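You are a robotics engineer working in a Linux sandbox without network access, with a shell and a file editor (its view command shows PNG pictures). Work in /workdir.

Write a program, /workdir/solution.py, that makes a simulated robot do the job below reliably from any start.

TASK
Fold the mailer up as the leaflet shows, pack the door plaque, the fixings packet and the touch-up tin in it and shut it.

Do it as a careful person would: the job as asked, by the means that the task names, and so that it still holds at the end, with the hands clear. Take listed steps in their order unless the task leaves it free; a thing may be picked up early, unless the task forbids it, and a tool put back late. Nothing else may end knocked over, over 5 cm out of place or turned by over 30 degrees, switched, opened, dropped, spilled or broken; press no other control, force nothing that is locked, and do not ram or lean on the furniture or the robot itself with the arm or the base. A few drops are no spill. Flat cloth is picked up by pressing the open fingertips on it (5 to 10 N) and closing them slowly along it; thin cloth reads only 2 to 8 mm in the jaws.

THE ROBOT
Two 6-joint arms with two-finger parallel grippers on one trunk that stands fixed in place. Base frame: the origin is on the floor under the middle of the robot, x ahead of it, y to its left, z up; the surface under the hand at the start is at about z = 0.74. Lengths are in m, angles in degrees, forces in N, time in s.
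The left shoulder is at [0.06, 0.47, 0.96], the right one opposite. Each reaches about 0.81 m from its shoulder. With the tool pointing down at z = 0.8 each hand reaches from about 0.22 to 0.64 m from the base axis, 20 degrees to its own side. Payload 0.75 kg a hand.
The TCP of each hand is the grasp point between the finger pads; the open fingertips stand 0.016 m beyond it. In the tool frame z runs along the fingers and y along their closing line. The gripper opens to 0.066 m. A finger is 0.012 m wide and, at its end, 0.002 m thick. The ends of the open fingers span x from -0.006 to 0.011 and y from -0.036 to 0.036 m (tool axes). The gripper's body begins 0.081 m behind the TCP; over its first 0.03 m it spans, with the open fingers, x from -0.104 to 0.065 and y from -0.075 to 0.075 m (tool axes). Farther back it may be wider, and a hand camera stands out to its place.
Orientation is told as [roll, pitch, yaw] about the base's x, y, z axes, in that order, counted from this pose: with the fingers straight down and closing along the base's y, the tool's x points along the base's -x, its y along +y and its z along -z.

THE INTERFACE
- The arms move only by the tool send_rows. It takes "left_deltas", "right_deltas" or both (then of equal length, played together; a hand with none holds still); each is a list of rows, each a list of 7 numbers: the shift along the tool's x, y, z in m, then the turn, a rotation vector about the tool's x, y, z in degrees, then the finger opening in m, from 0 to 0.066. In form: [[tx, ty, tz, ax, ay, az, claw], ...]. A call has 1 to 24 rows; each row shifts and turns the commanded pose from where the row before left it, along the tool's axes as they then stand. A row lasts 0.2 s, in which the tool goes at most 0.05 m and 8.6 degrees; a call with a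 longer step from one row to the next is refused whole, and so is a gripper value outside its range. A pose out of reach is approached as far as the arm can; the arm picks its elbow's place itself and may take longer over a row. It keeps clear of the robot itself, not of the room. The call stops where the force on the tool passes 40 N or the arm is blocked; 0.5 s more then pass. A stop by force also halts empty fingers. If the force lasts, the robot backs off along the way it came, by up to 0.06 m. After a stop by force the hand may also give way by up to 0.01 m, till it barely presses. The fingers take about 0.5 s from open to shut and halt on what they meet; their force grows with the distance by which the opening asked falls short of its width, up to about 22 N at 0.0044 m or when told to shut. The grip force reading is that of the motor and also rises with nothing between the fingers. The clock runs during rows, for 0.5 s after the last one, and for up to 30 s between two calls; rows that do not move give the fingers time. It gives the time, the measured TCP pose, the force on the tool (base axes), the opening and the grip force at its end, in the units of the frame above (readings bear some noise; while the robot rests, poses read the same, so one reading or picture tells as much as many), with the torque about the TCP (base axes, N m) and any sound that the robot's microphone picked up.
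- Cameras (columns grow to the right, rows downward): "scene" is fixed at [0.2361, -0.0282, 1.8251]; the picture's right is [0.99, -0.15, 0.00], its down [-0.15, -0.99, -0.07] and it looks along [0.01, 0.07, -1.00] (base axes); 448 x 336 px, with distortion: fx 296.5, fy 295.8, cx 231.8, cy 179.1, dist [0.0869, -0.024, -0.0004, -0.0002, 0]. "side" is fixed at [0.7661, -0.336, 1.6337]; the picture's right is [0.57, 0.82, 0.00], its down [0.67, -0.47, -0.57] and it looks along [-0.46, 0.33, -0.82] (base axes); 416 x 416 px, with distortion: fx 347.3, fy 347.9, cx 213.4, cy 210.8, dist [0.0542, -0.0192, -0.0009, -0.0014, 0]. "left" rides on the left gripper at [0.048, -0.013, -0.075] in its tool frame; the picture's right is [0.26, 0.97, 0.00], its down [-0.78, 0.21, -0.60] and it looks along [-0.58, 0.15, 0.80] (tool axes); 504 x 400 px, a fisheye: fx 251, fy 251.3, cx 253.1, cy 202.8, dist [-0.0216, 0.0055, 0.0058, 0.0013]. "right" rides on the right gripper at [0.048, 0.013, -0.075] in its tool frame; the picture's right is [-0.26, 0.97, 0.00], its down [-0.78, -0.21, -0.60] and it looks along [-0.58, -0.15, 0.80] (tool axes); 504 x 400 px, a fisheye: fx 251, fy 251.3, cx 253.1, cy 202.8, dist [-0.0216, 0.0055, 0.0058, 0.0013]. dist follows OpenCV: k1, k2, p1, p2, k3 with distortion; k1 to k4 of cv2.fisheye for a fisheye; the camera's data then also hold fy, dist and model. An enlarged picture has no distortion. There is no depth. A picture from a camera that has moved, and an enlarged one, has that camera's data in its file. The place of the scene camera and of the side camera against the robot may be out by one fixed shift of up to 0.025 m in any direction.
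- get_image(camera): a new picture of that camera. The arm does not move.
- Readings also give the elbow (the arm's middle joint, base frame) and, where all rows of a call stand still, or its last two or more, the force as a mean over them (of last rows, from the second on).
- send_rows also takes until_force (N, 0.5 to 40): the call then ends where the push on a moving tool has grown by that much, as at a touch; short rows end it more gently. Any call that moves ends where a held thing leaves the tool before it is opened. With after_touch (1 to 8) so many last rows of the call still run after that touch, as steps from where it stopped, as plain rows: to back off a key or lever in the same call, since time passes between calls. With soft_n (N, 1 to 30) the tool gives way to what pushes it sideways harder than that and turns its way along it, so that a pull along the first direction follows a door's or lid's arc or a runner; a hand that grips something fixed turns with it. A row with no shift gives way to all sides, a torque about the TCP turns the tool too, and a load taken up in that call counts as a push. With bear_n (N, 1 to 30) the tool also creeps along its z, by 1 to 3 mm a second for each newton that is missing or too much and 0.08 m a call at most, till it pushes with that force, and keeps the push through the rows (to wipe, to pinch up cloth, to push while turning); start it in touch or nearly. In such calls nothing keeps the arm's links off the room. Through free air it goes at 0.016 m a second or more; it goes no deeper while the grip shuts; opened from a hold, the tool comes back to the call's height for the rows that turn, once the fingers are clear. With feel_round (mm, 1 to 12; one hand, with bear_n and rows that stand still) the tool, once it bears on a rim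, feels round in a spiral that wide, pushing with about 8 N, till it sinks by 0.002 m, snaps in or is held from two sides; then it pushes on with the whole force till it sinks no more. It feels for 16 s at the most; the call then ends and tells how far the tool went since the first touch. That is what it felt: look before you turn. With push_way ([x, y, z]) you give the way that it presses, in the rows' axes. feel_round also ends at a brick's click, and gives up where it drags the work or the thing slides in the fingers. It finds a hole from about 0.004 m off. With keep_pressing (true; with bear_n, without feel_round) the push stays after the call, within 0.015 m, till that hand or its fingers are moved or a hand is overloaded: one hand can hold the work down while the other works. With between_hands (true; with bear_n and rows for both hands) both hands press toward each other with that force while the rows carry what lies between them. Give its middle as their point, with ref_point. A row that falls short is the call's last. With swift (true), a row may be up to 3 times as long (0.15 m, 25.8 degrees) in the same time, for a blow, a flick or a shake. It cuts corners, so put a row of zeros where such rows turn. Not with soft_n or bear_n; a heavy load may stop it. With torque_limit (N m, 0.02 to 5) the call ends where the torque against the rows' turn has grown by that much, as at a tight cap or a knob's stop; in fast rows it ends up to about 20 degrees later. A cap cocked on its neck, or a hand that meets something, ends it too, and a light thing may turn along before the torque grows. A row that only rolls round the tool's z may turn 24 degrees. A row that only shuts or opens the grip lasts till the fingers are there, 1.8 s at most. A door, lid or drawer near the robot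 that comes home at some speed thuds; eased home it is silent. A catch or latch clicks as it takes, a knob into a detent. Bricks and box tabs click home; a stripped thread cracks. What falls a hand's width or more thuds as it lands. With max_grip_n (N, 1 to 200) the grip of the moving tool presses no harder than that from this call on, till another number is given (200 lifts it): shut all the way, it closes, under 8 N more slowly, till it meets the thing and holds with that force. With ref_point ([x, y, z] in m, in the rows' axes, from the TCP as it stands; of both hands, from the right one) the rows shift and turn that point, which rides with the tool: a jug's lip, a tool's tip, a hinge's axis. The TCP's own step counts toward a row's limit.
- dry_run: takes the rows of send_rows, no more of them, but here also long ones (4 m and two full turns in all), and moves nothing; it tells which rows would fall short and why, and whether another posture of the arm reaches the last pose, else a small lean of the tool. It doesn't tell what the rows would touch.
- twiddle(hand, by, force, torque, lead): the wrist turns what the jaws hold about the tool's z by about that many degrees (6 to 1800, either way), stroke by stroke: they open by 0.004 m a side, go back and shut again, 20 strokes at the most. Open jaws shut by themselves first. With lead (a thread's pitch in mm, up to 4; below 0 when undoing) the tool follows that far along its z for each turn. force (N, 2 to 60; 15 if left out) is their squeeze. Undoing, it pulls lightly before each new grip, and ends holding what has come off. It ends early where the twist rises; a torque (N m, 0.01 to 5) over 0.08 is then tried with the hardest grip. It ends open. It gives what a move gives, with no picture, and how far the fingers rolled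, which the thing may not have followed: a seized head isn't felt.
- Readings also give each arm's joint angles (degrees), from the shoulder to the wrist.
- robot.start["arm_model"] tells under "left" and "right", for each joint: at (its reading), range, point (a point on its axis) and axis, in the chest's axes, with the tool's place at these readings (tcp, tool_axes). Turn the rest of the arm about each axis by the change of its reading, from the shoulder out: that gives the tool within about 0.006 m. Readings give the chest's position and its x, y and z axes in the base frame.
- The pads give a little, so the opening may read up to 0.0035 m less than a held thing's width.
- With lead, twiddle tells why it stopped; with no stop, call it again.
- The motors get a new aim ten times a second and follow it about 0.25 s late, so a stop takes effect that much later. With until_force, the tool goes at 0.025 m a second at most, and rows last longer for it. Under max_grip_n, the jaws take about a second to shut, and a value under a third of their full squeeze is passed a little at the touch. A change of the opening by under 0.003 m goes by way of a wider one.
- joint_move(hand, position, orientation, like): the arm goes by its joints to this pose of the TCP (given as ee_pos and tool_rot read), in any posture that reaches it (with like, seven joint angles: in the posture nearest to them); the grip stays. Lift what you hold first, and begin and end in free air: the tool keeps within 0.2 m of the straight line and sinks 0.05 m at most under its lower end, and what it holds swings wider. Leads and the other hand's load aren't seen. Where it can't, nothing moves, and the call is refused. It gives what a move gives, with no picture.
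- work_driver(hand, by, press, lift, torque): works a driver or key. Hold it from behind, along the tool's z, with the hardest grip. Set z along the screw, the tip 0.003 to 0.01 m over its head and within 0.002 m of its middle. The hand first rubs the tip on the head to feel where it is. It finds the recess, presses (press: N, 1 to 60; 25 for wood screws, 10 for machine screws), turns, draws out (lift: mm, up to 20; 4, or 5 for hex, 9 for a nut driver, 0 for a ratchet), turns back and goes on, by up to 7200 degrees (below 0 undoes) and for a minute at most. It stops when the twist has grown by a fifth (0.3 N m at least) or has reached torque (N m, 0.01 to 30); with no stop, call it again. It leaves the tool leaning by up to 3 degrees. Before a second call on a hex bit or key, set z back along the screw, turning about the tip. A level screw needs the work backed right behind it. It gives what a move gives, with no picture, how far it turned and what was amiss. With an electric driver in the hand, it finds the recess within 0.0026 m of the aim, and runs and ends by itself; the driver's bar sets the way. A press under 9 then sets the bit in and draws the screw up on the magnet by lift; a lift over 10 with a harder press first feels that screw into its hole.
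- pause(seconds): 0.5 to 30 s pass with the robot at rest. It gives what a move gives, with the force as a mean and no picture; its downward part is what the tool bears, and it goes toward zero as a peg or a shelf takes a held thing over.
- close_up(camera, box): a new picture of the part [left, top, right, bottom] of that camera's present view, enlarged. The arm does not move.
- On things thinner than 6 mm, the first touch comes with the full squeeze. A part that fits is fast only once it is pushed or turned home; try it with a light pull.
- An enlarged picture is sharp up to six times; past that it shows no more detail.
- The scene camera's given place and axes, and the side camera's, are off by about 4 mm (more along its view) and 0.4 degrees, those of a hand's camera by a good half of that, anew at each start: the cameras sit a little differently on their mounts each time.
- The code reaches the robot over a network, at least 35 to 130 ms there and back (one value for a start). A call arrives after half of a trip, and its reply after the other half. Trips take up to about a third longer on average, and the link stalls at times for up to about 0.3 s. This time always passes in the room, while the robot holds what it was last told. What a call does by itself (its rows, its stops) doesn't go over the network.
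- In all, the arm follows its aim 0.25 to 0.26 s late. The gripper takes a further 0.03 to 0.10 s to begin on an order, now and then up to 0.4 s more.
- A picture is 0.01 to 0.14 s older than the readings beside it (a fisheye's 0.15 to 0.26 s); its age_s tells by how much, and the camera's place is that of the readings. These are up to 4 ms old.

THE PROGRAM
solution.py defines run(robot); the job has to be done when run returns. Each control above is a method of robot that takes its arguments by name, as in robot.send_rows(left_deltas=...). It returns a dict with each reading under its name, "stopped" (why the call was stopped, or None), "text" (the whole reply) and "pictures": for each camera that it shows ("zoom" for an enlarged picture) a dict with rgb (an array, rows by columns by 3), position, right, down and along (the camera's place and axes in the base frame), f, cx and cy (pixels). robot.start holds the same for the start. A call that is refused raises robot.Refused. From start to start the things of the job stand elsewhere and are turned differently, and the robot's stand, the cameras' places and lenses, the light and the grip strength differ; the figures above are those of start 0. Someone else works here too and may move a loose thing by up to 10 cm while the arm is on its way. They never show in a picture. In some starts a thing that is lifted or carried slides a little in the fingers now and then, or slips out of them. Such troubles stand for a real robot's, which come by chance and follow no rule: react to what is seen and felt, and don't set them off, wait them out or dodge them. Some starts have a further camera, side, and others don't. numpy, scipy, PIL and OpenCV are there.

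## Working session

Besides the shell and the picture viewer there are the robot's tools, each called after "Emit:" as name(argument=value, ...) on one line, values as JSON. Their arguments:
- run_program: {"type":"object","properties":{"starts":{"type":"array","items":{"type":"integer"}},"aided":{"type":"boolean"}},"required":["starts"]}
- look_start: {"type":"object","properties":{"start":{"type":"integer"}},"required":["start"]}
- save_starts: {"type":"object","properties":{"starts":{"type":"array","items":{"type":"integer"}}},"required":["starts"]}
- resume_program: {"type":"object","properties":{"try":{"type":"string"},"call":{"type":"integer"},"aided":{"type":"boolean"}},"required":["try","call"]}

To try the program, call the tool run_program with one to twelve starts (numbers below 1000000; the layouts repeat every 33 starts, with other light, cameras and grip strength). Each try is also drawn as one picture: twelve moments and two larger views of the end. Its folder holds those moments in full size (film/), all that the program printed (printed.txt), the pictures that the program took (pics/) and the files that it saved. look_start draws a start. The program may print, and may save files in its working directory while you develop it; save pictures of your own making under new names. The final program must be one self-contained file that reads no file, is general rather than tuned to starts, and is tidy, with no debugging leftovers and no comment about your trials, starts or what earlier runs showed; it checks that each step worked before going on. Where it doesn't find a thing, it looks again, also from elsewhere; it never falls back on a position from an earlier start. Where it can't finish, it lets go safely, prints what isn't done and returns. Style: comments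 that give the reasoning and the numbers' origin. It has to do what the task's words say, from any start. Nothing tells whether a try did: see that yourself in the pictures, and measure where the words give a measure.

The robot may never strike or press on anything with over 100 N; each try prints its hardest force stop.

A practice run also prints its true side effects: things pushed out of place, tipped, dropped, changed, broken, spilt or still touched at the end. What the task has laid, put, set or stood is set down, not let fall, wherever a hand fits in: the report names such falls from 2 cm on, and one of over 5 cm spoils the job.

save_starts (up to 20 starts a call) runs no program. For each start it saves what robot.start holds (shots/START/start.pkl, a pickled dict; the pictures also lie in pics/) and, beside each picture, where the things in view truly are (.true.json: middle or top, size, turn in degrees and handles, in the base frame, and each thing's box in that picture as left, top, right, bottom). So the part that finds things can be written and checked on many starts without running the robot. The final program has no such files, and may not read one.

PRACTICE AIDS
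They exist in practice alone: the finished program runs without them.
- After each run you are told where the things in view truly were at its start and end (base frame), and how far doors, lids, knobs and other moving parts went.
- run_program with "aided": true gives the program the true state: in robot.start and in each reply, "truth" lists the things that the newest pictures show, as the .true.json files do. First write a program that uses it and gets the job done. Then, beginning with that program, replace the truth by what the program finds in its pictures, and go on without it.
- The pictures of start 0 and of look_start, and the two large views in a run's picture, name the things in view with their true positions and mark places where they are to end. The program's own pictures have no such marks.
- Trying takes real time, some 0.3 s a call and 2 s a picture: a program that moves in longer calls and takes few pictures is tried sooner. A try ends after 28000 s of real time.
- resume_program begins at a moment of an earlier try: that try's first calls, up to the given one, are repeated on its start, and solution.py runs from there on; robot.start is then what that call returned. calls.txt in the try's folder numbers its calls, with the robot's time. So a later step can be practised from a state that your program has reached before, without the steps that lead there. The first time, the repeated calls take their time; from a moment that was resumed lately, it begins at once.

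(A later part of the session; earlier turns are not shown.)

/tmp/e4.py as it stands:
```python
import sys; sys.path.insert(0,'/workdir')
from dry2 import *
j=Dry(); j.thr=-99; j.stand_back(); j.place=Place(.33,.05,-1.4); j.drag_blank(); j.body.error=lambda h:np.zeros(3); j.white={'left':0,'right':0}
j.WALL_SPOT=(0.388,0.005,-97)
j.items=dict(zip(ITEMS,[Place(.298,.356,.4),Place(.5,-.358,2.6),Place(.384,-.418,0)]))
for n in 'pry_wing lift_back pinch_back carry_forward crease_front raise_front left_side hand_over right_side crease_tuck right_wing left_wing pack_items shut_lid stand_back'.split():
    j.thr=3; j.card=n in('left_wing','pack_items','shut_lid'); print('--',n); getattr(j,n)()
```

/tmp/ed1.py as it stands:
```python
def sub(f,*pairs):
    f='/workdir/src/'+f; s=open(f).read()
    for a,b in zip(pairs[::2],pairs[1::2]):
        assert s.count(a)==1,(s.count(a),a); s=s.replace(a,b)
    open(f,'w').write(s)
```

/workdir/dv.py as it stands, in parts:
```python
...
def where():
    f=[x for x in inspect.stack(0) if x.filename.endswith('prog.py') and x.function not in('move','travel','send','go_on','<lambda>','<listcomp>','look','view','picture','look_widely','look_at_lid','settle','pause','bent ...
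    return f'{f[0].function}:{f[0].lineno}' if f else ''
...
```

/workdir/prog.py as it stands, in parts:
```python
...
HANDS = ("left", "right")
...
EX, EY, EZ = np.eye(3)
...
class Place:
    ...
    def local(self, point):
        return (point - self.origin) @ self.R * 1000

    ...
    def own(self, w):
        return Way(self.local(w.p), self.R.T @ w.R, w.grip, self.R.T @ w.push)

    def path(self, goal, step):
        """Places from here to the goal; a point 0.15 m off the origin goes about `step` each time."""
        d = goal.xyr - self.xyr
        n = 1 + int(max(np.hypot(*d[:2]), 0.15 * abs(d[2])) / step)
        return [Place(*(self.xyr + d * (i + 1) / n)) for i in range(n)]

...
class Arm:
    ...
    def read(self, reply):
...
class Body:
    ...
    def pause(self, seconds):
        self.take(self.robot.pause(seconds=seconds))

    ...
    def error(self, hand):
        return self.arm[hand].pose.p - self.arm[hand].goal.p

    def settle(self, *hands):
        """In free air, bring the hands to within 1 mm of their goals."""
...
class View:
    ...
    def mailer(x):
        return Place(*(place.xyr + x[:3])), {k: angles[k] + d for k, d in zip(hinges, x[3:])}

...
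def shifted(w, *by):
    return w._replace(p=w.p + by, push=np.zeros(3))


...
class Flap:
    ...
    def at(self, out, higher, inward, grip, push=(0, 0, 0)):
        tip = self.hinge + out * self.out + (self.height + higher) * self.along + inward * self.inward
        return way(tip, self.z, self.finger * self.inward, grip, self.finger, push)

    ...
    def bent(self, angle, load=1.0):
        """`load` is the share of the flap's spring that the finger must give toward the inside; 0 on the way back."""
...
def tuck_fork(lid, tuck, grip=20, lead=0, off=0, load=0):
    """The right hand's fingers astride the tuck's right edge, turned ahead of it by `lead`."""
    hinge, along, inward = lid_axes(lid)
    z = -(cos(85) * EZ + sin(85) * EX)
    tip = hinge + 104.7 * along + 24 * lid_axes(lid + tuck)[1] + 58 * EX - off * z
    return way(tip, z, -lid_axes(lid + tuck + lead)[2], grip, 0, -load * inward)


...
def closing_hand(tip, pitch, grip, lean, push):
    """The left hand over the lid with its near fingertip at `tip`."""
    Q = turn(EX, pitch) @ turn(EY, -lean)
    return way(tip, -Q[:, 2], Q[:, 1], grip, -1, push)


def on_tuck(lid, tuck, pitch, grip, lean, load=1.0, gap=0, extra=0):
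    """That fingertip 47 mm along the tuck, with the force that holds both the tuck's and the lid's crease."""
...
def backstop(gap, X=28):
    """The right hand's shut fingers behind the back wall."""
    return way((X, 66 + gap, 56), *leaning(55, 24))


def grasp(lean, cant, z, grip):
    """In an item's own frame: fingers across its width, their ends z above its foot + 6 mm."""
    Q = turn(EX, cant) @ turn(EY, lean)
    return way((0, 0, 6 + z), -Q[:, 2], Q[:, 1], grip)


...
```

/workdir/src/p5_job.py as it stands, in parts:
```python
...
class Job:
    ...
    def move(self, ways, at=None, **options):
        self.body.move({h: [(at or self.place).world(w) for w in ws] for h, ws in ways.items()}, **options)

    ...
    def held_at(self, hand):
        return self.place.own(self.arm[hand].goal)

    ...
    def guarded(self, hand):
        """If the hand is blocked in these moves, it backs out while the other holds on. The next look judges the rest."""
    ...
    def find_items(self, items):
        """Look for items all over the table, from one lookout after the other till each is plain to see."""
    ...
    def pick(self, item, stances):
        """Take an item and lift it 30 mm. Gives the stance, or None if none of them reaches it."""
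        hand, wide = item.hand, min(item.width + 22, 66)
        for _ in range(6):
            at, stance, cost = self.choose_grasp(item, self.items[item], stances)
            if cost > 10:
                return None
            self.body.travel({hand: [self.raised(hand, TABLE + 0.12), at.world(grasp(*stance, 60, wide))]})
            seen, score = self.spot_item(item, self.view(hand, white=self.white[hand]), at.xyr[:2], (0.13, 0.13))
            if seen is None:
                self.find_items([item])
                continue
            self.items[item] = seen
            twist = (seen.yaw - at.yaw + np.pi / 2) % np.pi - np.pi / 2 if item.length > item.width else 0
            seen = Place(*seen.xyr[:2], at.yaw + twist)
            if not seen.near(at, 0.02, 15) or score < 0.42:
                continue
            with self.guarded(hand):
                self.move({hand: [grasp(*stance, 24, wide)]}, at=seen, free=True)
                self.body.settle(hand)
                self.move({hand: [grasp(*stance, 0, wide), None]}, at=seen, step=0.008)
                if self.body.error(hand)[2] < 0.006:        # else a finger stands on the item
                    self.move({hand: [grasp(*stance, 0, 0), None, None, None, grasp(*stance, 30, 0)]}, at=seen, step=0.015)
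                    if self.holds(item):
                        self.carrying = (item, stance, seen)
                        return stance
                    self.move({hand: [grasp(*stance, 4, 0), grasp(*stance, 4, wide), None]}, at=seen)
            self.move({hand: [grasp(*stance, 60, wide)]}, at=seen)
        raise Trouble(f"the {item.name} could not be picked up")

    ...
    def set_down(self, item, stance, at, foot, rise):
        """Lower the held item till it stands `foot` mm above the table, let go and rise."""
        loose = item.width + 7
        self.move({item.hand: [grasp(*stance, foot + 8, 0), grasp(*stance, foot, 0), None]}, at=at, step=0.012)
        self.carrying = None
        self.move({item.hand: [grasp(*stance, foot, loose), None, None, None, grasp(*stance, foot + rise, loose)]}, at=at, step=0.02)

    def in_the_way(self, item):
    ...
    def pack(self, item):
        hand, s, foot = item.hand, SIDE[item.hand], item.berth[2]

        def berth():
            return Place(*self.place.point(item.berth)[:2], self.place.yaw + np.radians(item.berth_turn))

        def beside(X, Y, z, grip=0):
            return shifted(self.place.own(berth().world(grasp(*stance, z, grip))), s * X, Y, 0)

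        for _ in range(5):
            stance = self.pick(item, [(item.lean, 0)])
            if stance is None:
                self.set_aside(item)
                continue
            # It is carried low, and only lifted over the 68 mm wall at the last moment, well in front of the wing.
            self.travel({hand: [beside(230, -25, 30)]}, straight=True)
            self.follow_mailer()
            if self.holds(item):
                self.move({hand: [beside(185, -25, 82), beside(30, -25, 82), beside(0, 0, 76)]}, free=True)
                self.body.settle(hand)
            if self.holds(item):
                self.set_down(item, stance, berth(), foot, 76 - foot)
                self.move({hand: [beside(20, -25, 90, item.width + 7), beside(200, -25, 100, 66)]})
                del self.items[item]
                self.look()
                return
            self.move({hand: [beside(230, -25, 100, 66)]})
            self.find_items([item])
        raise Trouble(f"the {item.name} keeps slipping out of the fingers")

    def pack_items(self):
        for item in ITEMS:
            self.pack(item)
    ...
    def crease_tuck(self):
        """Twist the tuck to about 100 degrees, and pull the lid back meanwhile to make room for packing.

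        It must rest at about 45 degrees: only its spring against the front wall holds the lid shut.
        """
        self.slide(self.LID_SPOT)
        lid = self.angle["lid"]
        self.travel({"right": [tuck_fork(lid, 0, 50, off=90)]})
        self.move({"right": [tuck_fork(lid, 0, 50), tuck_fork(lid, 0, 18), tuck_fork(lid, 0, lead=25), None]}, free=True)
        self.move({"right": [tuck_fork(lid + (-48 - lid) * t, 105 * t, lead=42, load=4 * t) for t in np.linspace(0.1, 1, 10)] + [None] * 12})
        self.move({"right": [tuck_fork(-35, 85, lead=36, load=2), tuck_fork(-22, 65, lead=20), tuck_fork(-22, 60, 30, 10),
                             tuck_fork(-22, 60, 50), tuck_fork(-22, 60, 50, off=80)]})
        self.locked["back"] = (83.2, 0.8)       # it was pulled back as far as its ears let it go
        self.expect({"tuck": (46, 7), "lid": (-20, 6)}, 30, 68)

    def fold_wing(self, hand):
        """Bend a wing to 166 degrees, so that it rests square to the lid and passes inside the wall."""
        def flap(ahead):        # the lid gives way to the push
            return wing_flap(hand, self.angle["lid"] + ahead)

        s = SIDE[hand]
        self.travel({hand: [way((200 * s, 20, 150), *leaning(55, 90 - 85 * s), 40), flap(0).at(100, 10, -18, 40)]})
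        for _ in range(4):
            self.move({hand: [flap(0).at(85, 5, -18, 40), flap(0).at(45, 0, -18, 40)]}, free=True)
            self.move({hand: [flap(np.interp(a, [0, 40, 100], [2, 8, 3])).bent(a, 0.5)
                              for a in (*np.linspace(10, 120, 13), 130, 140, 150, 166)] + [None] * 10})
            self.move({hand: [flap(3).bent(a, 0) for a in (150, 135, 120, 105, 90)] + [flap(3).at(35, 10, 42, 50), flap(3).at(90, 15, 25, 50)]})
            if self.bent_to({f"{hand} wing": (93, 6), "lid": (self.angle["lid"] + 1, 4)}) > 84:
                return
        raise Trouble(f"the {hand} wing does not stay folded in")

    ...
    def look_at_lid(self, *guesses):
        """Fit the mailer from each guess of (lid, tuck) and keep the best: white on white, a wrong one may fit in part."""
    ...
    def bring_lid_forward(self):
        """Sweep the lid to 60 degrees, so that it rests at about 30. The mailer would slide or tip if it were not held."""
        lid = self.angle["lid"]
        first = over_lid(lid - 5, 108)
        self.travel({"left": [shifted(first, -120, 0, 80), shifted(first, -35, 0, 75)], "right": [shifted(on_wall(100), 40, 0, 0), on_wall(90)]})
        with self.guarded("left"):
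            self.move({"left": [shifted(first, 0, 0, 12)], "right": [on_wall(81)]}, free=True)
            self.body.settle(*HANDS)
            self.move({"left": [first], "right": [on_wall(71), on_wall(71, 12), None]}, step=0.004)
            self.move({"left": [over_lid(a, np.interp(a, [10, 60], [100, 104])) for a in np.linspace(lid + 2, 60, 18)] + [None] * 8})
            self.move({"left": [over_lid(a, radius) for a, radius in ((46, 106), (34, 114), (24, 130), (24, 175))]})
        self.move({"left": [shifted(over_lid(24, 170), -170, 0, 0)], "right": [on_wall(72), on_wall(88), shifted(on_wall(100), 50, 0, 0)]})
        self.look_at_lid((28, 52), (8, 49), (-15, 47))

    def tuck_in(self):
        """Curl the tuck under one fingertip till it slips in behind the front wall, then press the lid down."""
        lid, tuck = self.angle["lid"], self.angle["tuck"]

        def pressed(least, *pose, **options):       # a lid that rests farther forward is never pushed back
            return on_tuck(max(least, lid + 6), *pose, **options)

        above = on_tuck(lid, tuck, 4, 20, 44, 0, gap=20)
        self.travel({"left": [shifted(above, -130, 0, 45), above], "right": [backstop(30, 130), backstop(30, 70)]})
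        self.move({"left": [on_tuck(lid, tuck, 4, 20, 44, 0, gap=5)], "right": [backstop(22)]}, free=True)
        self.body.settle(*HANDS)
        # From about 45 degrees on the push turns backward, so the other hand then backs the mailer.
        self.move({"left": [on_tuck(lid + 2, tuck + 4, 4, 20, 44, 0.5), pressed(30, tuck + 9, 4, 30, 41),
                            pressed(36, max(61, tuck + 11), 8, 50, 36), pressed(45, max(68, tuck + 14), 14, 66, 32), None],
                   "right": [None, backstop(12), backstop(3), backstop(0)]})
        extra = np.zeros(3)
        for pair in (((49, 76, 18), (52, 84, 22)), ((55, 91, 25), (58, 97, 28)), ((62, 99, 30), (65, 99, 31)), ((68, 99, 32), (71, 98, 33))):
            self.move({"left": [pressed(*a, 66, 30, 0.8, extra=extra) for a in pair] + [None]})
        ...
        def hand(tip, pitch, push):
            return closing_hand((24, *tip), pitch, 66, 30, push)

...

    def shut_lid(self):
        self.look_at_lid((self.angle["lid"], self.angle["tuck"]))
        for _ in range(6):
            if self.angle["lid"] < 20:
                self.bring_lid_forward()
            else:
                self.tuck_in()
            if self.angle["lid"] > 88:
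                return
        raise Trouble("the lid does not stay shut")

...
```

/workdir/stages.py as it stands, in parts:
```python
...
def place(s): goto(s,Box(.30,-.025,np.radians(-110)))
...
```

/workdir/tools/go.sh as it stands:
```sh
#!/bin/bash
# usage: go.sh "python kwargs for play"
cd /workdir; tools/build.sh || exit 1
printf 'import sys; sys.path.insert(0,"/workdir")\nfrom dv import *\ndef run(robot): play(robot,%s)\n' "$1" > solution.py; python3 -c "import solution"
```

```bash
cd /workdir; cat src/p3_items.py; grep -B3 -A8 "held thing left" runs/110_start31/log.txt | sed -n 30,60p | cut -c1-200; grep -B3 -A8 "set_aside.*held thing left" runs/110_start61/log.txt | cut -c1-200; ls runs/110_start31; cat runs/110_start31/printed.txt | head
```

```text
# --------------------------------------------------------------------------- the things to pack

# Size in mm; the lean of the hand that packs it; where it goes in the mailer (mm) and how it is turned there.
# The plaque covers most of the floor, so the other two go on top of it. Each lean keeps the gripper's
# body off the walls and the lid.
Item = namedtuple("Item", "name hand length width lean berth berth_turn")
ITEM_HEIGHT = 16
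ITEMS = (Item("door plaque", "left", 110, 55, -12, (0, -1, 3.5), 0),
         Item("fixings packet", "right", 65, 40, -20, (-31, -3, 19.5), 180),
         Item("touch-up tin", "right", 46, 46, 10, (32, 0, 19.5), -90))


def item_outline(item, grow=0):
    a, b = item.length / 2 + grow, item.width / 2 + grow
    if a == b:
        return np.array([[a * cos(t), a * sin(t), 0] for t in range(0, 360, 20)])
    return np.array([[a, b, 0], [0, b, 0], [-a, b, 0], [-a, -b, 0], [0, -b, 0], [a, -b, 0]])


def item_evidence(view, item, table_uv):
    """Maps of the item's own colour (blue, yellow, red), of white (print, glare) and of the brown table.

    Colours are taken against the table's, seen at the pixels `table_uv`: white is often too bright to show the cast.
    """
    r, g, b = np.log(view.colour).transpose(2, 0, 1)
    red, yellow = r - g, g - b
    seen = np.stack([sample(m, table_uv).ravel() for m in (red, yellow, view.card)], 1)
    brown = seen[(seen[:, 2] < 0) & (seen[:, 0] > 0.1) & (seen[:, 1] > 0.1)]
    usual = np.median(brown, 0) if len(brown) > 200 else (0.3, 0.33)
    red, yellow = red - usual[0], yellow - usual[1]         # white now lies at about -0.3 in both
    own = {"door plaque": (red + yellow < -0.9) & (b > -2.2),
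           "fixings packet": (yellow - red > 0.2) & (red < -0.02) & (g > -1.3),
           "touch-up tin": (red - yellow > 0.22) & (yellow < 0) & (red > -0.1) & (r > -1.4)}[item.name]
    return own.astype(np.float32), ((view.card > 0) & ~own).astype(np.float32), ((view.card < 0) & ~own).astype(np.float32)


def find_item(view, item, middle, reach, hidden, foot=0.0):
    """The item's place within `reach` (x, y) of `middle` and a score up to 1, or None.

    `hidden` are polygons (the mailer) whose white says nothing; `foot` is the height in mm that it lies at.
    """
    cam, cell = view.cam, 0.002
    xs, ys = (np.arange(m - r - 0.07, m + r + 0.07, cell) for m, r in zip(middle, reach))
    grid = np.stack([*np.meshgrid(xs, ys), np.full((len(ys), len(xs)), TABLE + (foot + ITEM_HEIGHT) / 1000)], -1)
    uv = project(cam, grid.reshape(-1, 3)).reshape(len(ys), len(xs), 2)
    own, white, table = item_evidence(view, item, uv)
    white *= 1 - cv2.dilate(fill(cam, hidden, white.shape), np.ones((5, 5)))
    # White counts for the item only next to its own colour: the grey arms look like dim white.
    near = cv2.dilate(cv2.morphologyEx(np.nan_to_num(sample(own, uv)).round(), cv2.MORPH_OPEN, np.ones((2, 2))), np.ones((15, 15)))
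    inside = np.nan_to_num(sample(own - table, uv) + (0.3 + 0.4 * near) * sample(white, uv))
    around = np.nan_to_num(sample(own + white, uv))
    best = (0.3, None)
    for yaw in np.radians(np.arange(0, 180 if item.length > item.width else 1, 6)):
        shape, wider = np.zeros((2, 81, 81), np.float32)
        for mask, grow in ((shape, 0), (wider, 12)):
            cv2.fillPoly(mask, [np.round((item_outline(item, grow) @ rot([0, 0, yaw]).T)[:, :2] / 1000 / cell + 40).astype(np.int32)], 1)
        ring = wider - shape
        score = (cv2.filter2D(inside, -1, shape / shape.sum()) - cv2.filter2D(around, -1, ring / ring.sum()))[35:-35, 35:-35]
        score[:, xs[35:-35] < 0.22] = 0         # the table ends there
        j, i = np.unravel_index(score.argmax(), score.shape)
        if score[j, i] > best[0]:
            best = (score[j, i], Place(xs[i + 35], ys[j + 35], yaw))
    score, rough = best
    if rough is None:
        return None
    # The side faces show too, so the fine fit is of the whole body's outline.
    body = np.vstack([item_outline(item) + [0, 0, foot + z] for z in (0, ITEM_HEIGHT)])
    evidence = own + white - table

    def overlap(x):
        hull = cv2.convexHull(np.round(project(cam, Place(*(rough.xyr + x)).point(body)) * 8).astype(np.int32))
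        return float(np.sum(evidence * cv2.fillConvexPoly(np.zeros(evidence.shape, np.uint8), hull, 1, shift=3)))

    x = climb(overlap, np.zeros(3), np.array([0.002, 0.002, 0.04]), (1, 0.5, 0.25))[0]
    return Place(*(rough.xyr + x)), score
   >> pack:1393 523.2 ['stopped in row 24 (right hand): the held thing left the tool; the commanded pose is now the measured one']
#46 follow_mailer:1190 526s moved[-1,1,0] err[ 0.2  0.7 -0.1] Lt=86(-11) Li=93(+7) sh0.56/70
#47 up tin scene [430,-326,0] 0.81 [3.9 0.6 0. ]
#48 up tin right [427,-326,2] 0.77 [0.4 0.6 0. ]
#49 follow_mailer:1190 554s moved[-1,1,0] err[0.4 3.1 0.1] Li=93(+7) sh0.49/51
#50 pack:1402 568s moved[5,-2,2] err[-1.3  0.3 -0.1] Ro=90(-5) Rbe=89(+7) sh0.46/66
== pack_items 349
#51 shut_lid:1721 573s moved[1,0,0] err[ 0.4 -0.8  0. ] Lt=86(-11) Ro=90(-4) Rbe=89(+10) Li=93(+7) sh0.49/77@-23,55
    bring_lid_forward:1680 577s L[-34.9  87.2 226.2] e[0,0,-9] g65.8 F[-11,-13,-1] R[209.5  -3.5 136.8] e[1,-4,-3] g65.9 F[-2,2,5] tuck=55.4 Lw=97.1 lid=-24.1 Rw=91.8 Rfe=89.4 Rbe=89.4 back=83.2  [368
#5 up tin scene [350,-229,0] 0.76 [1.3 3.8 0. ]
#6 packet right [446,-292,60] 0.86 [ 1.5 -1.4  2.2]
#7 plaque left [455,372,145] 0.86 [-2.8 -0.4  0.3]
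   >> set_aside:1363 39.8 ['stopped in row 3 (left hand): the held thing left the tool; the commanded pose is now the measured one']
#8 plaque scene [462,370,144] 0.78 [0.2 1.1 1.2]
#9 plaque left [459,369,142] 0.82 [-3.3 -0.4 -0.5]
#10 packet right [444,-290,59] 0.65 [-1.   0.6  0.8]
#11 up tin right [348,-231,-4] 0.75 [-0.7  1.8  0. ]
== clear_table 72
#12 drag_blank:1425 108s moved[0,0,0] err[-0.2  0.   0. ]  sh1.00/120
#13 drag_blank:1432 120s moved[6,17,-1] err[-0.3 -0.8  0. ]  sh1.00/116
#14 drag_blank:1425 122s moved[0,1,0] err[-0.6 -0.8 -0.1]  sh0.99/116
calls.txt
ck_bring_lid_forward.pkl
ck_carry_forward.pkl
ck_clear_table.pkl
ck_crease_front.pkl
ck_crease_tuck.pkl
ck_drag_blank.pkl
ck_hand_over.pkl
ck_left_side.pkl
ck_left_wing.pkl
ck_lift_back.pkl
ck_pack_items.pkl
ck_pinch_back.pkl
ck_pry_wing.pkl
ck_raise_front.pkl
ck_right_side.pkl
ck_right_wing.pkl
ck_shut_lid.pkl
ck_stand_back.pkl
ck_survey.pkl
film
film.png
item003.pkl
item004.pkl
item005.pkl
item006.pkl
item007.pkl
item039.pkl
item042.pkl
item045.pkl
item047.pkl
item048.pkl
log.txt
look001.pkl
look002.pkl
look008.pkl
look009.pkl
look010.pkl
look011.pkl
look012.pkl
look013.pkl
look014.pkl
look015.pkl
look016.pkl
look017.pkl
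look018.pkl
look019.pkl
look020.pkl
look021.pkl
look022.pkl
look023.pkl
look024.pkl
look025.pkl
look026.pkl
look027.pkl
look028.pkl
look029.pkl
look030.pkl
look031.pkl
look032.pkl
look033.pkl
look034.pkl
look035.pkl
look036.pkl
look037.pkl
look038.pkl
look040.pkl
look041.pkl
look043.pkl
look044.pkl
look046.pkl
look049.pkl
look050.pkl
look051.pkl
look052.pkl
look053.pkl
pics
printed.txt
solution.py
ok
```

```bash
cd /workdir; cat > /tmp/ed9.py <<'EOF'
import sys; sys.path.insert(0,'/tmp')
from ed1 import sub
sub('p5_job.py',
'''            self.move({hand: [beside(230, -25, 100, 66)]})
            self.find_items([item])
''','''            self.move({hand: [beside(230, -25, 100, 66)]})
            self.find_items([item])
            if np.all(np.abs(self.place.local(self.items[item].origin)[:2]) < (80, 48)):        # it slipped into the mailer
                del self.items[item]
                return
''',
'''        self.move({item.hand: [grasp(*stance, foot + 8, 0), grasp(*stance, foot, 0), None]}, at=at, step=0.012)
''','''        with suppress(Blocked):     # it stands sooner if it has slid in the fingers
            self.move({item.hand: [grasp(*stance, foot + 8, 0), grasp(*stance, foot, 0), None]}, at=at, step=0.012)
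''',
'''        self.move({item.hand: [grasp(*stance, foot, loose), None, None, None, grasp(*stance, foot + rise, loose)]}, at=at, step=0.02)
''','''        opened = at.own(self.arm[item.hand].goal)._replace(grip=loose / 1000)
        self.move({item.hand: [opened, None, None, None, grasp(*stance, foot + rise, loose)]}, at=at, step=0.02)
''',
'''        self.move({"right": [tuck_fork(lid, 0, 50), tuck_fork(lid, 0, 18), tuck_fork(lid, 0, lead=25), None]}, free=True)
        self.move({"right": [tuck_fork(lid + (-48 - lid) * t, 105 * t, lead=42, load=4 * t) for t in np.linspace(0.1, 1, 10)] + [None] * 12})
        self.move({"right": [tuck_fork(-35, 85, lead=36, load=2), tuck_fork(-22, 65, lead=20), tuck_fork(-22, 60, 30, 10),
                             tuck_fork(-22, 60, 50), tuck_fork(-22, 60, 50, off=80)]})
''','''        self.move({"right": [tuck_fork(lid, 0, 50), tuck_fork(lid, 0, 18), tuck_fork(lid, 0, lead=25), None]}, free=True)
        self.move({"right": [tuck_fork(lid + (-48 - lid) * t, 99 * t, lead=42, load=4 * t) for t in np.linspace(0.1, 1, 10)] + [None] * 12})
        self.move({"right": [tuck_fork(-35, 81, lead=36, load=2), tuck_fork(-22, 62, lead=20), tuck_fork(-22, 57, 30, 10),
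                             tuck_fork(-22, 57, 50), tuck_fork(-22, 57, 50, off=80)]})
''',
'''            self.move({hand: [flap(0).at(85, 5, -18, 40), flap(0).at(45, 0, -18, 40)]}, free=True)
            self.move({hand: [flap(np.interp(a, [0, 40, 100], [2, 8, 3])).bent(a, 0.5)
                              for a in (*np.linspace(10, 120, 13), 130, 140, 150, 166)] + [None] * 10})
            self.move({hand: [flap(3).bent(a, 0) for a in (150, 135, 120, 105, 90)] + [flap(3).at(35, 10, 42, 50), flap(3).at(90, 15, 25, 50)]})
''','''            with self.guarded(hand):
                self.move({hand: [flap(0).at(85, 5, -18, 40), flap(0).at(45, 0, -18, 40)]}, free=True)
                self.move({hand: [flap(np.interp(a, [0, 40, 100], [2, 8, 3])).bent(a, 0.5)
                                  for a in (*np.linspace(10, 120, 13), 130, 140, 150, 166)] + [None] * 10})
                self.move({hand: [flap(3).bent(a, 0) for a in (150, 135, 120, 105, 90)] + [flap(3).at(35, 10, 42, 50)]})
            self.move({hand: [flap(3).at(90, 15, 25, 50)]})
''')
s=open('src/p5_job.py').read()
a=s.index('        self.move({"left": [on_tuck(lid, tuck, 4, 20, 44, 0, gap=5)]')
b=s.index('    def shut_lid')
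s=s[:a]+'''        with self.guarded("left"):
            self.move({"left": [on_tuck(lid, tuck, 4, 20, 44, 0, gap=5)], "right": [backstop(22)]}, free=True)
            self.body.settle(*HANDS)
            # From about 45 degrees on the push turns backward, so the other hand then backs the mailer.
            self.move({"left": [on_tuck(lid + 2, tuck + 4, 4, 20, 44, 0.5), pressed(30, tuck + 9, 4, 30, 41),
                                pressed(36, max(61, tuck + 11), 8, 50, 36), pressed(45, max(68, tuck + 14), 14, 66, 32), None],
                       "right": [None, backstop(12), backstop(3), backstop(0)]})
            extra = np.zeros(3)
            for pair in (((49, 76, 18), (52, 84, 22)), ((55, 91, 25), (58, 97, 28)), ((62, 99, 30), (65, 99, 31)), ((68, 99, 32), (71, 98, 33))):
                self.move({"left": [pressed(*a, 66, 30, 0.8, extra=extra) for a in pair] + [None]})
                extra = extra - 400 * self.body.error("left") @ self.place.R       # 0.4 N for each mm that the hand is off
            force = self.held_at("left").push
            # The hand pitches back, so that its far finger takes the lid over as the near one leaves the tuck.
            self.move({"left": [hand((-51, 69), 26, force), hand((-51, 70), 20, 0.7 * force - 3 * EZ), hand((-53, 73), 13, (0, 1, -7)), None]})
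            self.move({"left": [hand((-56, 76), 5, -9 * EZ), hand((-60, 79), -3, -11 * EZ), hand((-64, 82), -12, -14 * EZ), None, None],
                       "right": [backstop(2), backstop(10)]})
            self.body.pause(3)
            self.move({"left": [hand((-64, z), -12) for z in (84, 100)]})
        self.move({"left": [hand((-64, 200), -12), shifted(hand((-64, 200), -12), -150, 0, 0)], "right": [backstop(22, 60), backstop(30, 140)]})
        self.look_at_lid((96, 82), (55, 56), (32, 52))

'''+s[b:]
s=s.replace('''        above = on_tuck(lid, tuck, 4, 20, 44, 0, gap=20)
''','''        def hand(tip, pitch, push=(0, 0, 0)):
            return closing_hand((24, *tip), pitch, 66, 30, push)

        above = on_tuck(lid, tuck, 4, 20, 44, 0, gap=20)
''')
open('src/p5_job.py','w').write(s)
EOF
python3 /tmp/ed9.py; sed -i "s/'bent_to','expect')/'bent_to','expect','guarded','suppose')/" dv.py
tools/go.sh "use_truth=False,verbose='fold_ear bring_lid tuck_in click_side raise_front crease_tuck',keys='back front lid tuck Rw Lw Lfe Rfe Lbe Rbe'"; timeout 500 python3 /tmp/e4.py | tail -8
```

```text
set_down:1383 n=7 Rlid=2@0
pack:1444 n=10 RwingR=0@4
-- shut_lid
bring_lid_forward:1767 n=26 Ltuck=0@1
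tuck_in:1785 n=2 Rforce=0@1
tuck_in:1788 n=6 Rforce=0@0
tuck_in:1798 n=8 Rforce=2@3
-- stand_back
```

Emit:
run_program(starts=[67,68,69,70,72,76,77,79,81,82,84,85], aided=true)

```text
start 67: the program ran to its end; ended at 338 s after 224 calls; force stops 4, the hardest at 40 N; side effects: mailer back is still touched; mailer lid is still touched; mailer right dust is still touched; mailer left side is still touched; mailer left inner is still touched; picture: runs/111_start67/film.png
truly, at the start (base frame, m): mailer middle [0.383, -0.05, 0.741], turned -109.0 degrees; door plaque middle [0.424, 0.266, 0.748], turned 150.0 degrees; mailer inside top [0.387, -0.052, 0.743], turned -109.0 degrees; fixings packet middle [0.599, -0.337, 0.748], turned 41.0 degrees; touch-up tin middle [0.461, -0.292, 0.748], turned 168.0 degrees; mailer right back ear middle [0.426, -0.186, 0.741], turned to 0.0 degrees (shut 90.0, open 0.0); mailer right wall top middle [0.33, -0.203, 0.741], turned to 0.0 degrees (shut 90.0, open 0.0); mailer right inner wall middle [0.318, -0.236, 0.741], turned to 0.0 degrees (shut 90.0, open 0.0); mailer right outer wall middle [0.341, -0.169, 0.741], turned to -0.0 degrees (shut 90.0, open 0.0); mailer right lid wing middle [0.51, -0.207, 0.741], turned to 0.0 degrees (shut 90.0, open 0.0); mailer back wall middle [0.465, -0.079, 0.741], turned to -0.0 degrees (shut 90.0, open 0.0); mailer right front ear middle [0.265, -0.13, 0.741], turned to -0.0 degrees (shut 90.0, open 0.0); mailer lid middle [0.545, -0.107, 0.741], turned to -0.0 degrees (shut 90.0, open 0.0); mailer left front ear middle [0.34, 0.085, 0.741], turned to -0.0 degrees (shut 90.0, open 0.0); mailer front wall middle [0.302, -0.022, 0.741], turned to 0.0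 degrees (shut 90.0, open 0.0); mailer left outer wall middle [0.424, 0.069, 0.741], turned to -0.0 degrees (shut 90.0, open 0.0)
truly, at the end (base frame, m): mailer middle [0.387, 0.012, 0.742], turned -96.0 degrees; door plaque middle [0.297, 0.356, 0.748], turned 90.0 degrees; mailer inside top [0.391, 0.012, 0.743], turned -96.0 degrees; fixings packet middle [0.39, -0.439, 0.748], turned 60.0 degrees; touch-up tin middle [0.5, -0.361, 0.748], turned 148.0 degrees; mailer left inner wall middle [0.396, 0.098, 0.777], turned to 110.2 degrees (shut 90.0, open 0.0); mailer left outer wall middle [0.397, 0.105, 0.774], turned to 90.3 degrees (shut 90.0, open 0.0); mailer left wall top middle [0.396, 0.101, 0.808], turned to 69.9 degrees (shut 90.0, open 0.0); mailer left front ear middle [0.362, 0.105, 0.776], turned to 90.0 degrees (shut 90.0, open 0.0); mailer left back ear middle [0.428, 0.098, 0.774], turned to 89.9 degrees (shut 90.0, open 0.0); mailer right back ear middle [0.43, -0.107, 0.773], turned to 1.1 degrees (shut 90.0, open 0.0); mailer right lid wing middle [0.44, -0.1, 0.858], turned to -0.6 degrees (shut 90.0, open 0.0); mailer right outer wall middle [0.374, -0.113, 0.742], turned to 0.5 degrees (shut 90.0, open 0.0); mailer back wall middle [0.442, 0.006, 0.774], turned to 87.8 degrees (shut 90.0, open 0.0); mailer left lid wing middle [0.461, 0.111, 0.858], turned to 1.3 degrees (shut 90.0, open 0.0); mailer front wall middle [0.329, 0.018, 0.773], turned to 81.8 degrees (shut 90.0, open 0.0)
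truly, parts that move: mailer right back ear turns from 90 (shut) to 0 (open) degrees: 0 at the start, 0 to 1.4 on the way, 1.1 at the end; mailer right wall top turns from 90 (shut) to 0 (open) degrees: 0 at the start, 0 to 0 on the way, 0 at the end; mailer right inner wall turns from 90 (shut) to 0 (open) degrees: 0 at the start, 0 to 0 on the way, -0 at the end; mailer right outer wall turns from 90 (shut) to 0 (open) degrees: -0 at the start, -0 to 1.1 on the way, 0.5 at the end; mailer right lid wing turns from 90 (shut) to 0 (open) degrees: 0 at the start, -1.4 to 22.4 on the way, -0.6 at the end; mailer back wall turns from 90 (shut) to 0 (open) degrees: -0 at the start, -0.1 to 89.5 on the way, 87.8 at the end; mailer right front ear turns from 90 (shut) to 0 (open) degrees: -0 at the start, -31.4 to 0.2 on the way, -8.9 at the end; mailer lid turns from 90 (shut) to 0 (open) degrees: -0 at the start, -10.4 to 10.3 on the way, -7 at the end
FAILED in hand_over: Trouble("the left wall's tabs do not click")

start 68: the program ran to its end; ended at 768 s after 484 calls; force stops 1, the hardest at 40 N; side effects: none; picture: runs/111_start68/film.png
truly, at the start (base frame, m): mailer middle [0.341, -0.007, 0.741], turned -122.0 degrees; door plaque middle [0.405, 0.363, 0.748], turned -95.0 degrees; mailer inside top [0.344, -0.009, 0.743], turned -122.0 degrees; fixings packet middle [0.349, -0.301, 0.748], turned -12.0 degrees; touch-up tin middle [0.465, -0.303, 0.748], turned -112.0 degrees; mailer right lid wing middle [0.429, -0.188, 0.741], turned to 0.0 degrees (shut 90.0, open 0.0); mailer right back ear middle [0.352, -0.149, 0.741], turned to 0.0 degrees (shut 90.0, open 0.0); mailer left front ear middle [0.329, 0.135, 0.741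], turned to -0.0 degrees (shut 90.0, open 0.0); mailer left outer wall middle [0.408, 0.1, 0.741], turned to -0.0 degrees (shut 90.0, open 0.0); mailer left wall top middle [0.427, 0.13, 0.741], turned to 0.0 degrees (shut 90.0, open 0.0); mailer lid middle [0.486, -0.098, 0.741], turned to -0.0 degrees (shut 90.0, open 0.0); mailer front wall middle [0.268, 0.039, 0.741], turned to 0.0 degrees (shut 90.0, open 0.0); mailer right wall top middle [0.254, -0.144, 0.741], turned to 0.0 degrees (shut 90.0, open 0.0); mailer right inner wall middle [0.236, -0.174, 0.741], turned to 0.0 degrees (shut 90.0, open 0.0); mailer right outer wall middle [0.274, -0.114, 0.741], turned to -0.0 degrees (shut 90.0, open 0.0); mailer left inner wall middle [0.446, 0.16, 0.741], turned to 0.0 degrees (shut 90.0, open 0.0)
truly, at the end (base frame, m): mailer middle [0.402, 0.015, 0.741], turned -121.0 degrees; door plaque middle [0.395, 0.02, 0.751], turned -121.0 degrees; mailer inside top [0.405, 0.013, 0.743], turned -121.0 degrees; fixings packet middle [0.411, 0.044, 0.767], turned 59.0 degrees; touch-up tin middle [0.381, -0.017, 0.767], turned 37.0 degrees; mailer left wall top middle [0.448, 0.092, 0.807], turned to 76.1 degrees (shut 90.0, open 0.0); mailer left lid wing middle [0.44, 0.086, 0.815], turned to 93.5 degrees (shut 90.0, open 0.0); mailer right wall top middle [0.355, -0.062, 0.807], turned to 81.5 degrees (shut 90.0, open 0.0); mailer left front ear middle [0.423, 0.107, 0.772], turned to 89.5 degrees (shut 90.0, open 0.0); mailer left outer wall middle [0.45, 0.095, 0.774], turned to 89.7 degrees (shut 90.0, open 0.0); mailer right lid wing middle [0.356, -0.053, 0.815], turned to 90.7 degrees (shut 90.0, open 0.0); mailer left inner wall middle [0.447, 0.089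, 0.776], turned to 103.1 degrees (shut 90.0, open 0.0); mailer left back ear middle [0.474, 0.076, 0.772], turned to 89.5 degrees (shut 90.0, open 0.0); mailer right outer wall middle [0.353, -0.065, 0.774], turned to 89.6 degrees (shut 90.0, open 0.0); mailer right back ear middle [0.38, -0.078, 0.772], turned to 89.5 degrees (shut 90.0, open 0.0); mailer right inner wall middle [0.357, -0.059, 0.776], turned to 97.8 degrees (shut 90.0, open 0.0)
truly, parts that move: mailer right lid wing turns from 90 (shut) to 0 (open) degrees: 0 at the start, -25.8 to 162.5 on the way, 90.7 at the end; mailer right back ear turns from 90 (shut) to 0 (open) degrees: 0 at the start, 0 to 161.1 on the way, 89.5 at the end; mailer left front ear turns from 90 (shut) to 0 (open) degrees: -0 at the start, -31.2 to 160 on the way, 89.5 at the end; mailer left outer wall turns from 90 (shut) to 0 (open) degrees: -0 at the start, -0 to 90.4 on the way, 89.7 at the end; mailer left wall top turns from 90 (shut) to 0 (open) degrees: 0 at the start, 0 to 79.5 on the way, 76.1 at the end; mailer lid turns from 90 (shut) to 0 (open) degrees: -0 at the start, -46.5 to 89.6 on the way, 55.7 at the end; mailer front wall turns from 90 (shut) to 0 (open) degrees: 0 at the start, 0 to 149.6 on the way, 91.2 at the end; mailer right wall top turns from 90 (shut) to 0 (open) degrees: 0 at the start, 0 to 83.7 on the way, 81.5 at the end
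FAILED in shut_lid: Trouble('the lid does not stay shut')

start 69: the program ran to its end; ended at 745 s after 453 calls; force stops 1, the hardest at 40 N; side effects: none; picture: runs/111_start69/film.png
truly, at the start (base frame, m): mailer middle [0.31, -0.024, 0.741], turned -67.0 degrees; door plaque middle [0.455, 0.358, 0.748], turned -46.0 degrees; mailer inside top [0.313, -0.023, 0.743], turned -67.0 degrees; fixings packet middle [0.566, -0.276, 0.748], turned -33.0 degrees; touch-up tin middle [0.415, -0.314, 0.748], turned -36.0 degrees; mailer left lid wing middle [0.426, 0.14, 0.741], turned to 0.0 degrees (shut 90.0, open 0.0); mailer left back ear middle [0.344, 0.114, 0.741], turned to 0.0 degrees (shut 90.0, open 0.0); mailer right inner wall middle [0.387, -0.206, 0.741], turned to 0.0 degrees (shut 90.0, open 0.0); mailer lid middle [0.468, 0.043, 0.741], turned to -0.0 degrees (shut 90.0, open 0.0); mailer right wall top middle [0.373, -0.173, 0.741], turned to 0.0 degrees (shut 90.0, open 0.0); mailer back wall middle [0.39, 0.009, 0.741], turned to -0.0 degrees (shut 90.0, open 0.0); mailer right outer wall middle [0.359, -0.14, 0.741], turned to -0.0 degrees (shut 90.0, open 0.0); mailer left outer wall middle [0.261, 0.092, 0.741], turned to -0.0 degrees (shut 90.0, open 0.0); mailer left wall top middle [0.247, 0.125, 0.741], turned to 0.0 degrees (shut 90.0, open 0.0); mailer right front ear middle [0.276, -0.162, 0.741], turned to -0.0 degrees (shut 90.0, open 0.0); mailer tuck flap middle [0.542, 0.074, 0.741], turned to -0.0 degrees (shut 90.0, open 0.0)
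truly, at the end (base frame, m): mailer middle [0.358, -0.008, 0.741], turned -84.0 degrees; door plaque middle [0.357, -0.004, 0.751], turned -86.0 degrees; mailer inside top [0.362, -0.007, 0.743], turned -84.0 degrees; fixings packet middle [0.35, 0.024, 0.767], turned 94.0 degrees; touch-up tin middle [0.363, -0.045, 0.767], turned 129.0 degrees; mailer right lid wing middle [0.38, -0.087, 0.842], turned to 91.7 degrees (shut 90.0, open 0.0); mailer left lid wing middle [0.365, 0.073, 0.842], turned to 96.3 degrees (shut 90.0, open 0.0); mailer right wall top middle [0.366, -0.097, 0.806], turned to 91.1 degrees (shut 90.0, open 0.0); mailer left wall top middle [0.349, 0.082, 0.807], turned to 83.1 degrees (shut 90.0, open 0.0); mailer right outer wall middle [0.367, -0.101, 0.774], turned to 89.5 degrees (shut 90.0, open 0.0); mailer left outer wall middle [0.349, 0.085, 0.774], turned to 89.6 degrees (shut 90.0, open 0.0); mailer right front ear middle [0.334, -0.1, 0.774], turned to 89.4 degrees (shut 90.0, open 0.0); mailer right inner wall middle [0.366, -0.094, 0.774], turned to 88.2 degrees (shut 90.0, open 0.0); mailer right back ear middle [0.4, -0.094, 0.775], turned to 89.4 degrees (shut 90.0, open 0.0); mailer left inner wall middle [0.349, 0.078, 0.775], turned to 96.2 degrees (shut 90.0, open 0.0); mailer left back ear middle [0.382, 0.085, 0.775], turned to 89.4 degrees (shut 90.0, open 0.0)
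truly, parts that move: mailer left lid wing turns from 90 (shut) to 0 (open) degrees: 0 at the start, -1.2 to 170.6 on the way, 96.3 at the end; mailer left back ear turns from 90 (shut) to 0 (open) degrees: 0 at the start, 0 to 157 on the way, 89.4 at the end; mailer right inner wall turns from 90 (shut) to 0 (open) degrees: 0 at the start, 0 to 109.3 on the way, 88.2 at the end; mailer lid turns from 90 (shut) to 0 (open) degrees: -0 at the start, -47.1 to 59 on the way, 33.3 at the end; mailer right wall top turns from 90 (shut) to 0 (open) degrees: 0 at the start, 0 to 92.1 on the way, 91.1 at the end; mailer back wall turns from 90 (shut) to 0 (open) degrees: -0 at the start, -0.1 to 89.6 on the way, 84.4 at the end; mailer right outer wall turns from 90 (shut) to 0 (open) degrees: -0 at the start, -0 to 90.4 on the way, 89.5 at the end; mailer left outer wall turns from 90 (shut) to 0 (open) degrees: -0 at the start, -0 to 90.3 on the way, 89.6 at the end
FAILED in shut_lid: Trouble('the lid does not stay shut')

start 70: the program ran to its end; ended at 355 s after 223 calls; force stops 0; side effects: mailer back is still touched; mailer lid is still touched; mailer right dust is still touched; mailer left side is still touched; mailer left inner is still touched; picture: runs/111_start70/film.png
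truly, at the start (base frame, m): mailer middle [0.271, -0.022, 0.741], turned -90.0 degrees; door plaque middle [0.577, 0.314, 0.748], turned 75.0 degrees; mailer inside top [0.275, -0.022, 0.743], turned -90.0 degrees; fixings packet middle [0.375, -0.393, 0.748], turned 36.0 degrees; touch-up tin middle [0.541, -0.231, 0.748], turned -26.0 degrees; mailer left outer wall middle [0.271, 0.104, 0.741], turned to -0.0 degrees (shut 90.0, open 0.0); mailer left wall top middle [0.271, 0.14, 0.741], turned to 0.0 degrees (shut 90.0, open 0.0); mailer right wall top middle [0.272, -0.184, 0.741], turned to 0.0 degrees (shut 90.0, open 0.0); mailer right outer wall middle [0.272, -0.148, 0.741], turned to -0.0 degrees (shut 90.0, open 0.0); mailer right back ear middle [0.357, -0.136, 0.741], turned to 0.0 degrees (shut 90.0, open 0.0); mailer left inner wall middle [0.271, 0.175, 0.741], turned to 0.0 degrees (shut 90.0, open 0.0); mailer left back ear middle [0.356, 0.092, 0.741], turned to 0.0 degrees (shut 90.0, open 0.0); mailer right inner wall middle [0.272, -0.219, 0.741], turned to 0.0 degrees (shut 90.0, open 0.0); mailer left front ear middle [0.186, 0.091, 0.741], turned to -0.0 degrees (shut 90.0, open 0.0); mailer right front ear middle [0.187, -0.136, 0.741], turned to -0.0 degrees (shut 90.0, open 0.0); mailer back wall middle [0.358, -0.022, 0.741], turned to -0.0 degrees (shut 90.0, open 0.0)
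truly, at the end (base frame, m): mailer middle [0.384, 0.011, 0.741], turned -97.0 degrees; door plaque middle [0.302, 0.357, 0.748], turned 89.0 degrees; mailer inside top [0.388, 0.011, 0.743], turned -97.0 degrees; fixings packet middle [0.498, -0.365, 0.748], turned 61.0 degrees; touch-up tin middle [0.389, -0.442, 0.748], turned -86.0 degrees; mailer left inner wall middle [0.394, 0.097, 0.777], turned to 115.0 degrees (shut 90.0, open 0.0); mailer left outer wall middle [0.395, 0.104, 0.774], turned to 90.3 degrees (shut 90.0, open 0.0); mailer left wall top middle [0.395, 0.1, 0.808], turned to 64.9 degrees (shut 90.0, open 0.0); mailer left back ear middle [0.425, 0.097, 0.773], turned to 89.8 degrees (shut 90.0, open 0.0); mailer right back ear middle [0.425, -0.108, 0.773], turned to 1.0 degrees (shut 90.0, open 0.0); mailer left front ear middle [0.36, 0.105, 0.776], turned to 89.9 degrees (shut 90.0, open 0.0); mailer right lid wing middle [0.434, -0.101, 0.858], turned to 5.7 degrees (shut 90.0, open 0.0); mailer right outer wall middle [0.37, -0.114, 0.742], turned to 0.6 degrees (shut 90.0, open 0.0); mailer back wall middle [0.439, 0.005, 0.774], turned to 89.2 degrees (shut 90.0, open 0.0); mailer left lid wing middle [0.461, 0.109, 0.858], turned to -0.1 degrees (shut 90.0, open 0.0); mailer right wall top middle [0.366, -0.15, 0.742], turned to 0.0 degrees (shut 90.0, open 0.0)
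truly, parts that move: mailer left outer wall turns from 90 (shut) to 0 (open) degrees: -0 at the start, -0 to 90.4 on the way, 90.3 at the end; mailer left wall top turns from 90 (shut) to 0 (open) degrees: 0 at the start, 0 to 64.9 on the way, 64.9 at the end; mailer right wall top turns from 90 (shut) to 0 (open) degrees: 0 at the start, 0 to 0.1 on the way, 0 at the end; mailer right outer wall turns from 90 (shut) to 0 (open) degrees: -0 at the start, -0 to 1.1 on the way, 0.6 at the end; mailer right back ear turns from 90 (shut) to 0 (open) degrees: 0 at the start, 0 to 2 on the way, 1 at the end; mailer left inner wall turns from 90 (shut) to 0 (open) degrees: 0 at the start, 0 to 121.9 on the way, 115 at the end; mailer left back ear turns from 90 (shut) to 0 (open) degrees: 0 at the start, 0 to 152.9 on the way, 89.8 at the end; mailer right inner wall turns from 90 (shut) to 0 (open) degrees: 0 at the start, 0 to 0 on the way, -0 at the end
FAILED in hand_over: Trouble("the left wall's tabs do not click")

start 72: the program ran to its end; ended at 639 s after 407 calls; force stops 0; side effects: none; picture: runs/111_start72/film.png
truly, at the start (base frame, m): mailer middle [0.322, -0.033, 0.741], turned -63.0 degrees; door plaque middle [0.334, 0.364, 0.748], turned -43.0 degrees; mailer inside top [0.326, -0.031, 0.743], turned -63.0 degrees; fixings packet middle [0.528, -0.239, 0.748], turned -66.0 degrees; touch-up tin middle [0.571, -0.356, 0.748], turned -69.0 degrees; mailer right inner wall middle [0.41, -0.209, 0.741], turned to 0.0 degrees (shut 90.0, open 0.0); mailer right wall top middle [0.394, -0.178, 0.741], turned to 0.0 degrees (shut 90.0, open 0.0); mailer right outer wall middle [0.378, -0.146, 0.741], turned to -0.0 degrees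 (shut 90.0, open 0.0); mailer right front ear middle [0.297, -0.173, 0.741], turned to -0.0 degrees (shut 90.0, open 0.0); mailer right back ear middle [0.449, -0.097, 0.741], turned to 0.0 degrees (shut 90.0, open 0.0); mailer right lid wing middle [0.523, -0.051, 0.741], turned to 0.0 degrees (shut 90.0, open 0.0); mailer left outer wall middle [0.266, 0.08, 0.741], turned to -0.0 degrees (shut 90.0, open 0.0); mailer left wall top middle [0.25, 0.112, 0.741], turned to 0.0 degrees (shut 90.0, open 0.0); mailer left inner wall middle [0.234, 0.143, 0.741], turned to 0.0 degrees (shut 90.0, open 0.0); mailer left back ear middle [0.347, 0.107, 0.741], turned to 0.0 degrees (shut 90.0, open 0.0); mailer left front ear middle [0.195, 0.031, 0.741], turned to -0.0 degrees (shut 90.0, open 0.0)
truly, at the end (base frame, m): mailer middle [0.369, 0.002, 0.741], turned -90.0 degrees; door plaque middle [0.369, 0.001, 0.751], turned 89.0 degrees; mailer inside top [0.373, 0.002, 0.743], turned -90.0 degrees; fixings packet middle [0.369, 0.037, 0.767], turned -91.0 degrees; touch-up tin middle [0.369, -0.032, 0.767], turned 93.0 degrees; mailer left wall top middle [0.369, 0.093, 0.807], turned to 83.5 degrees (shut 90.0, open 0.0); mailer right wall top middle [0.369, -0.088, 0.807], turned to 86.3 degrees (shut 90.0, open 0.0); mailer left front ear middle [0.336, 0.093, 0.775], turned to 89.4 degrees (shut 90.0, open 0.0); mailer left outer wall middle [0.369, 0.096, 0.774], turned to 89.5 degrees (shut 90.0, open 0.0); mailer right front ear middle [0.335, -0.088, 0.775], turned to 89.4 degrees (shut 90.0, open 0.0); mailer left inner wall middle [0.369, 0.089, 0.775], turned to 95.9 degrees (shut 90.0, open 0.0); mailer right outer wall middle [0.369, -0.091, 0.774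], turned to 89.5 degrees (shut 90.0, open 0.0); mailer left lid wing middle [0.38, 0.083, 0.78], turned to 92.6 degrees (shut 90.0, open 0.0); mailer right inner wall middle [0.369, -0.084, 0.775], turned to 93.0 degrees (shut 90.0, open 0.0); mailer left back ear middle [0.403, 0.092, 0.775], turned to 89.4 degrees (shut 90.0, open 0.0); mailer right lid wing middle [0.379, -0.079, 0.78], turned to 91.5 degrees (shut 90.0, open 0.0)
truly, parts that move: mailer right inner wall turns from 90 (shut) to 0 (open) degrees: 0 at the start, -0.1 to 110.6 on the way, 93 at the end; mailer right wall top turns from 90 (shut) to 0 (open) degrees: 0 at the start, 0 to 86.4 on the way, 86.3 at the end; mailer right outer wall turns from 90 (shut) to 0 (open) degrees: -0 at the start, -0 to 90.4 on the way, 89.5 at the end; mailer right front ear turns from 90 (shut) to 0 (open) degrees: -0 at the start, -30.3 to 158.2 on the way, 89.4 at the end; mailer right back ear turns from 90 (shut) to 0 (open) degrees: 0 at the start, 0 to 161.5 on the way, 89.4 at the end; mailer right lid wing turns from 90 (shut) to 0 (open) degrees: 0 at the start, -10.1 to 164.1 on the way, 91.5 at the end; mailer left outer wall turns from 90 (shut) to 0 (open) degrees: -0 at the start, -0.1 to 90.5 on the way, 89.5 at the end; mailer left wall top turns from 90 (shut) to 0 (open) degrees: 0 at the start, 0 to 95.6 on the way, 83.5 at the end
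ok

start 76: the program ran to its end; ended at 684 s after 409 calls; force stops 2, the hardest at 40 N; side effects: none; picture: runs/111_start76/film.png
truly, at the start (base frame, m): mailer middle [0.328, -0.115, 0.741], turned -88.0 degrees; door plaque middle [0.421, 0.436, 0.748], turned -98.0 degrees; mailer inside top [0.332, -0.115, 0.743], turned -88.0 degrees; fixings packet middle [0.547, -0.313, 0.748], turned 139.0 degrees; touch-up tin middle [0.393, -0.452, 0.748], turned 2.0 degrees; mailer left outer wall middle [0.324, 0.011, 0.741], turned to -0.0 degrees (shut 90.0, open 0.0); mailer left wall top middle [0.322, 0.047, 0.741], turned to 0.0 degrees (shut 90.0, open 0.0); mailer left back ear middle [0.409, 0.002, 0.741], turned to 0.0 degrees (shut 90.0, open 0.0); mailer left inner wall middle [0.321, 0.082, 0.741], turned to 0.0 degrees (shut 90.0, open 0.0); mailer left front ear middle [0.239, -0.004, 0.741], turned to -0.0 degrees (shut 90.0, open 0.0); mailer right wall top middle [0.334, -0.277, 0.741], turned to 0.0 degrees (shut 90.0, open 0.0); mailer right inner wall middle [0.336, -0.312, 0.741], turned to 0.0 degrees (shut 90.0, open 0.0); mailer right back ear middle [0.418, -0.225, 0.741], turned to 0.0 degrees (shut 90.0, open 0.0); mailer right outer wall middle [0.333, -0.241, 0.741], turned to -0.0 degrees (shut 90.0, open 0.0); mailer back wall middle [0.415, -0.112, 0.741], turned to -0.0 degrees (shut 90.0, open 0.0); mailer left lid wing middle [0.496, -0.003, 0.741], turned to 0.0 degrees (shut 90.0, open 0.0)
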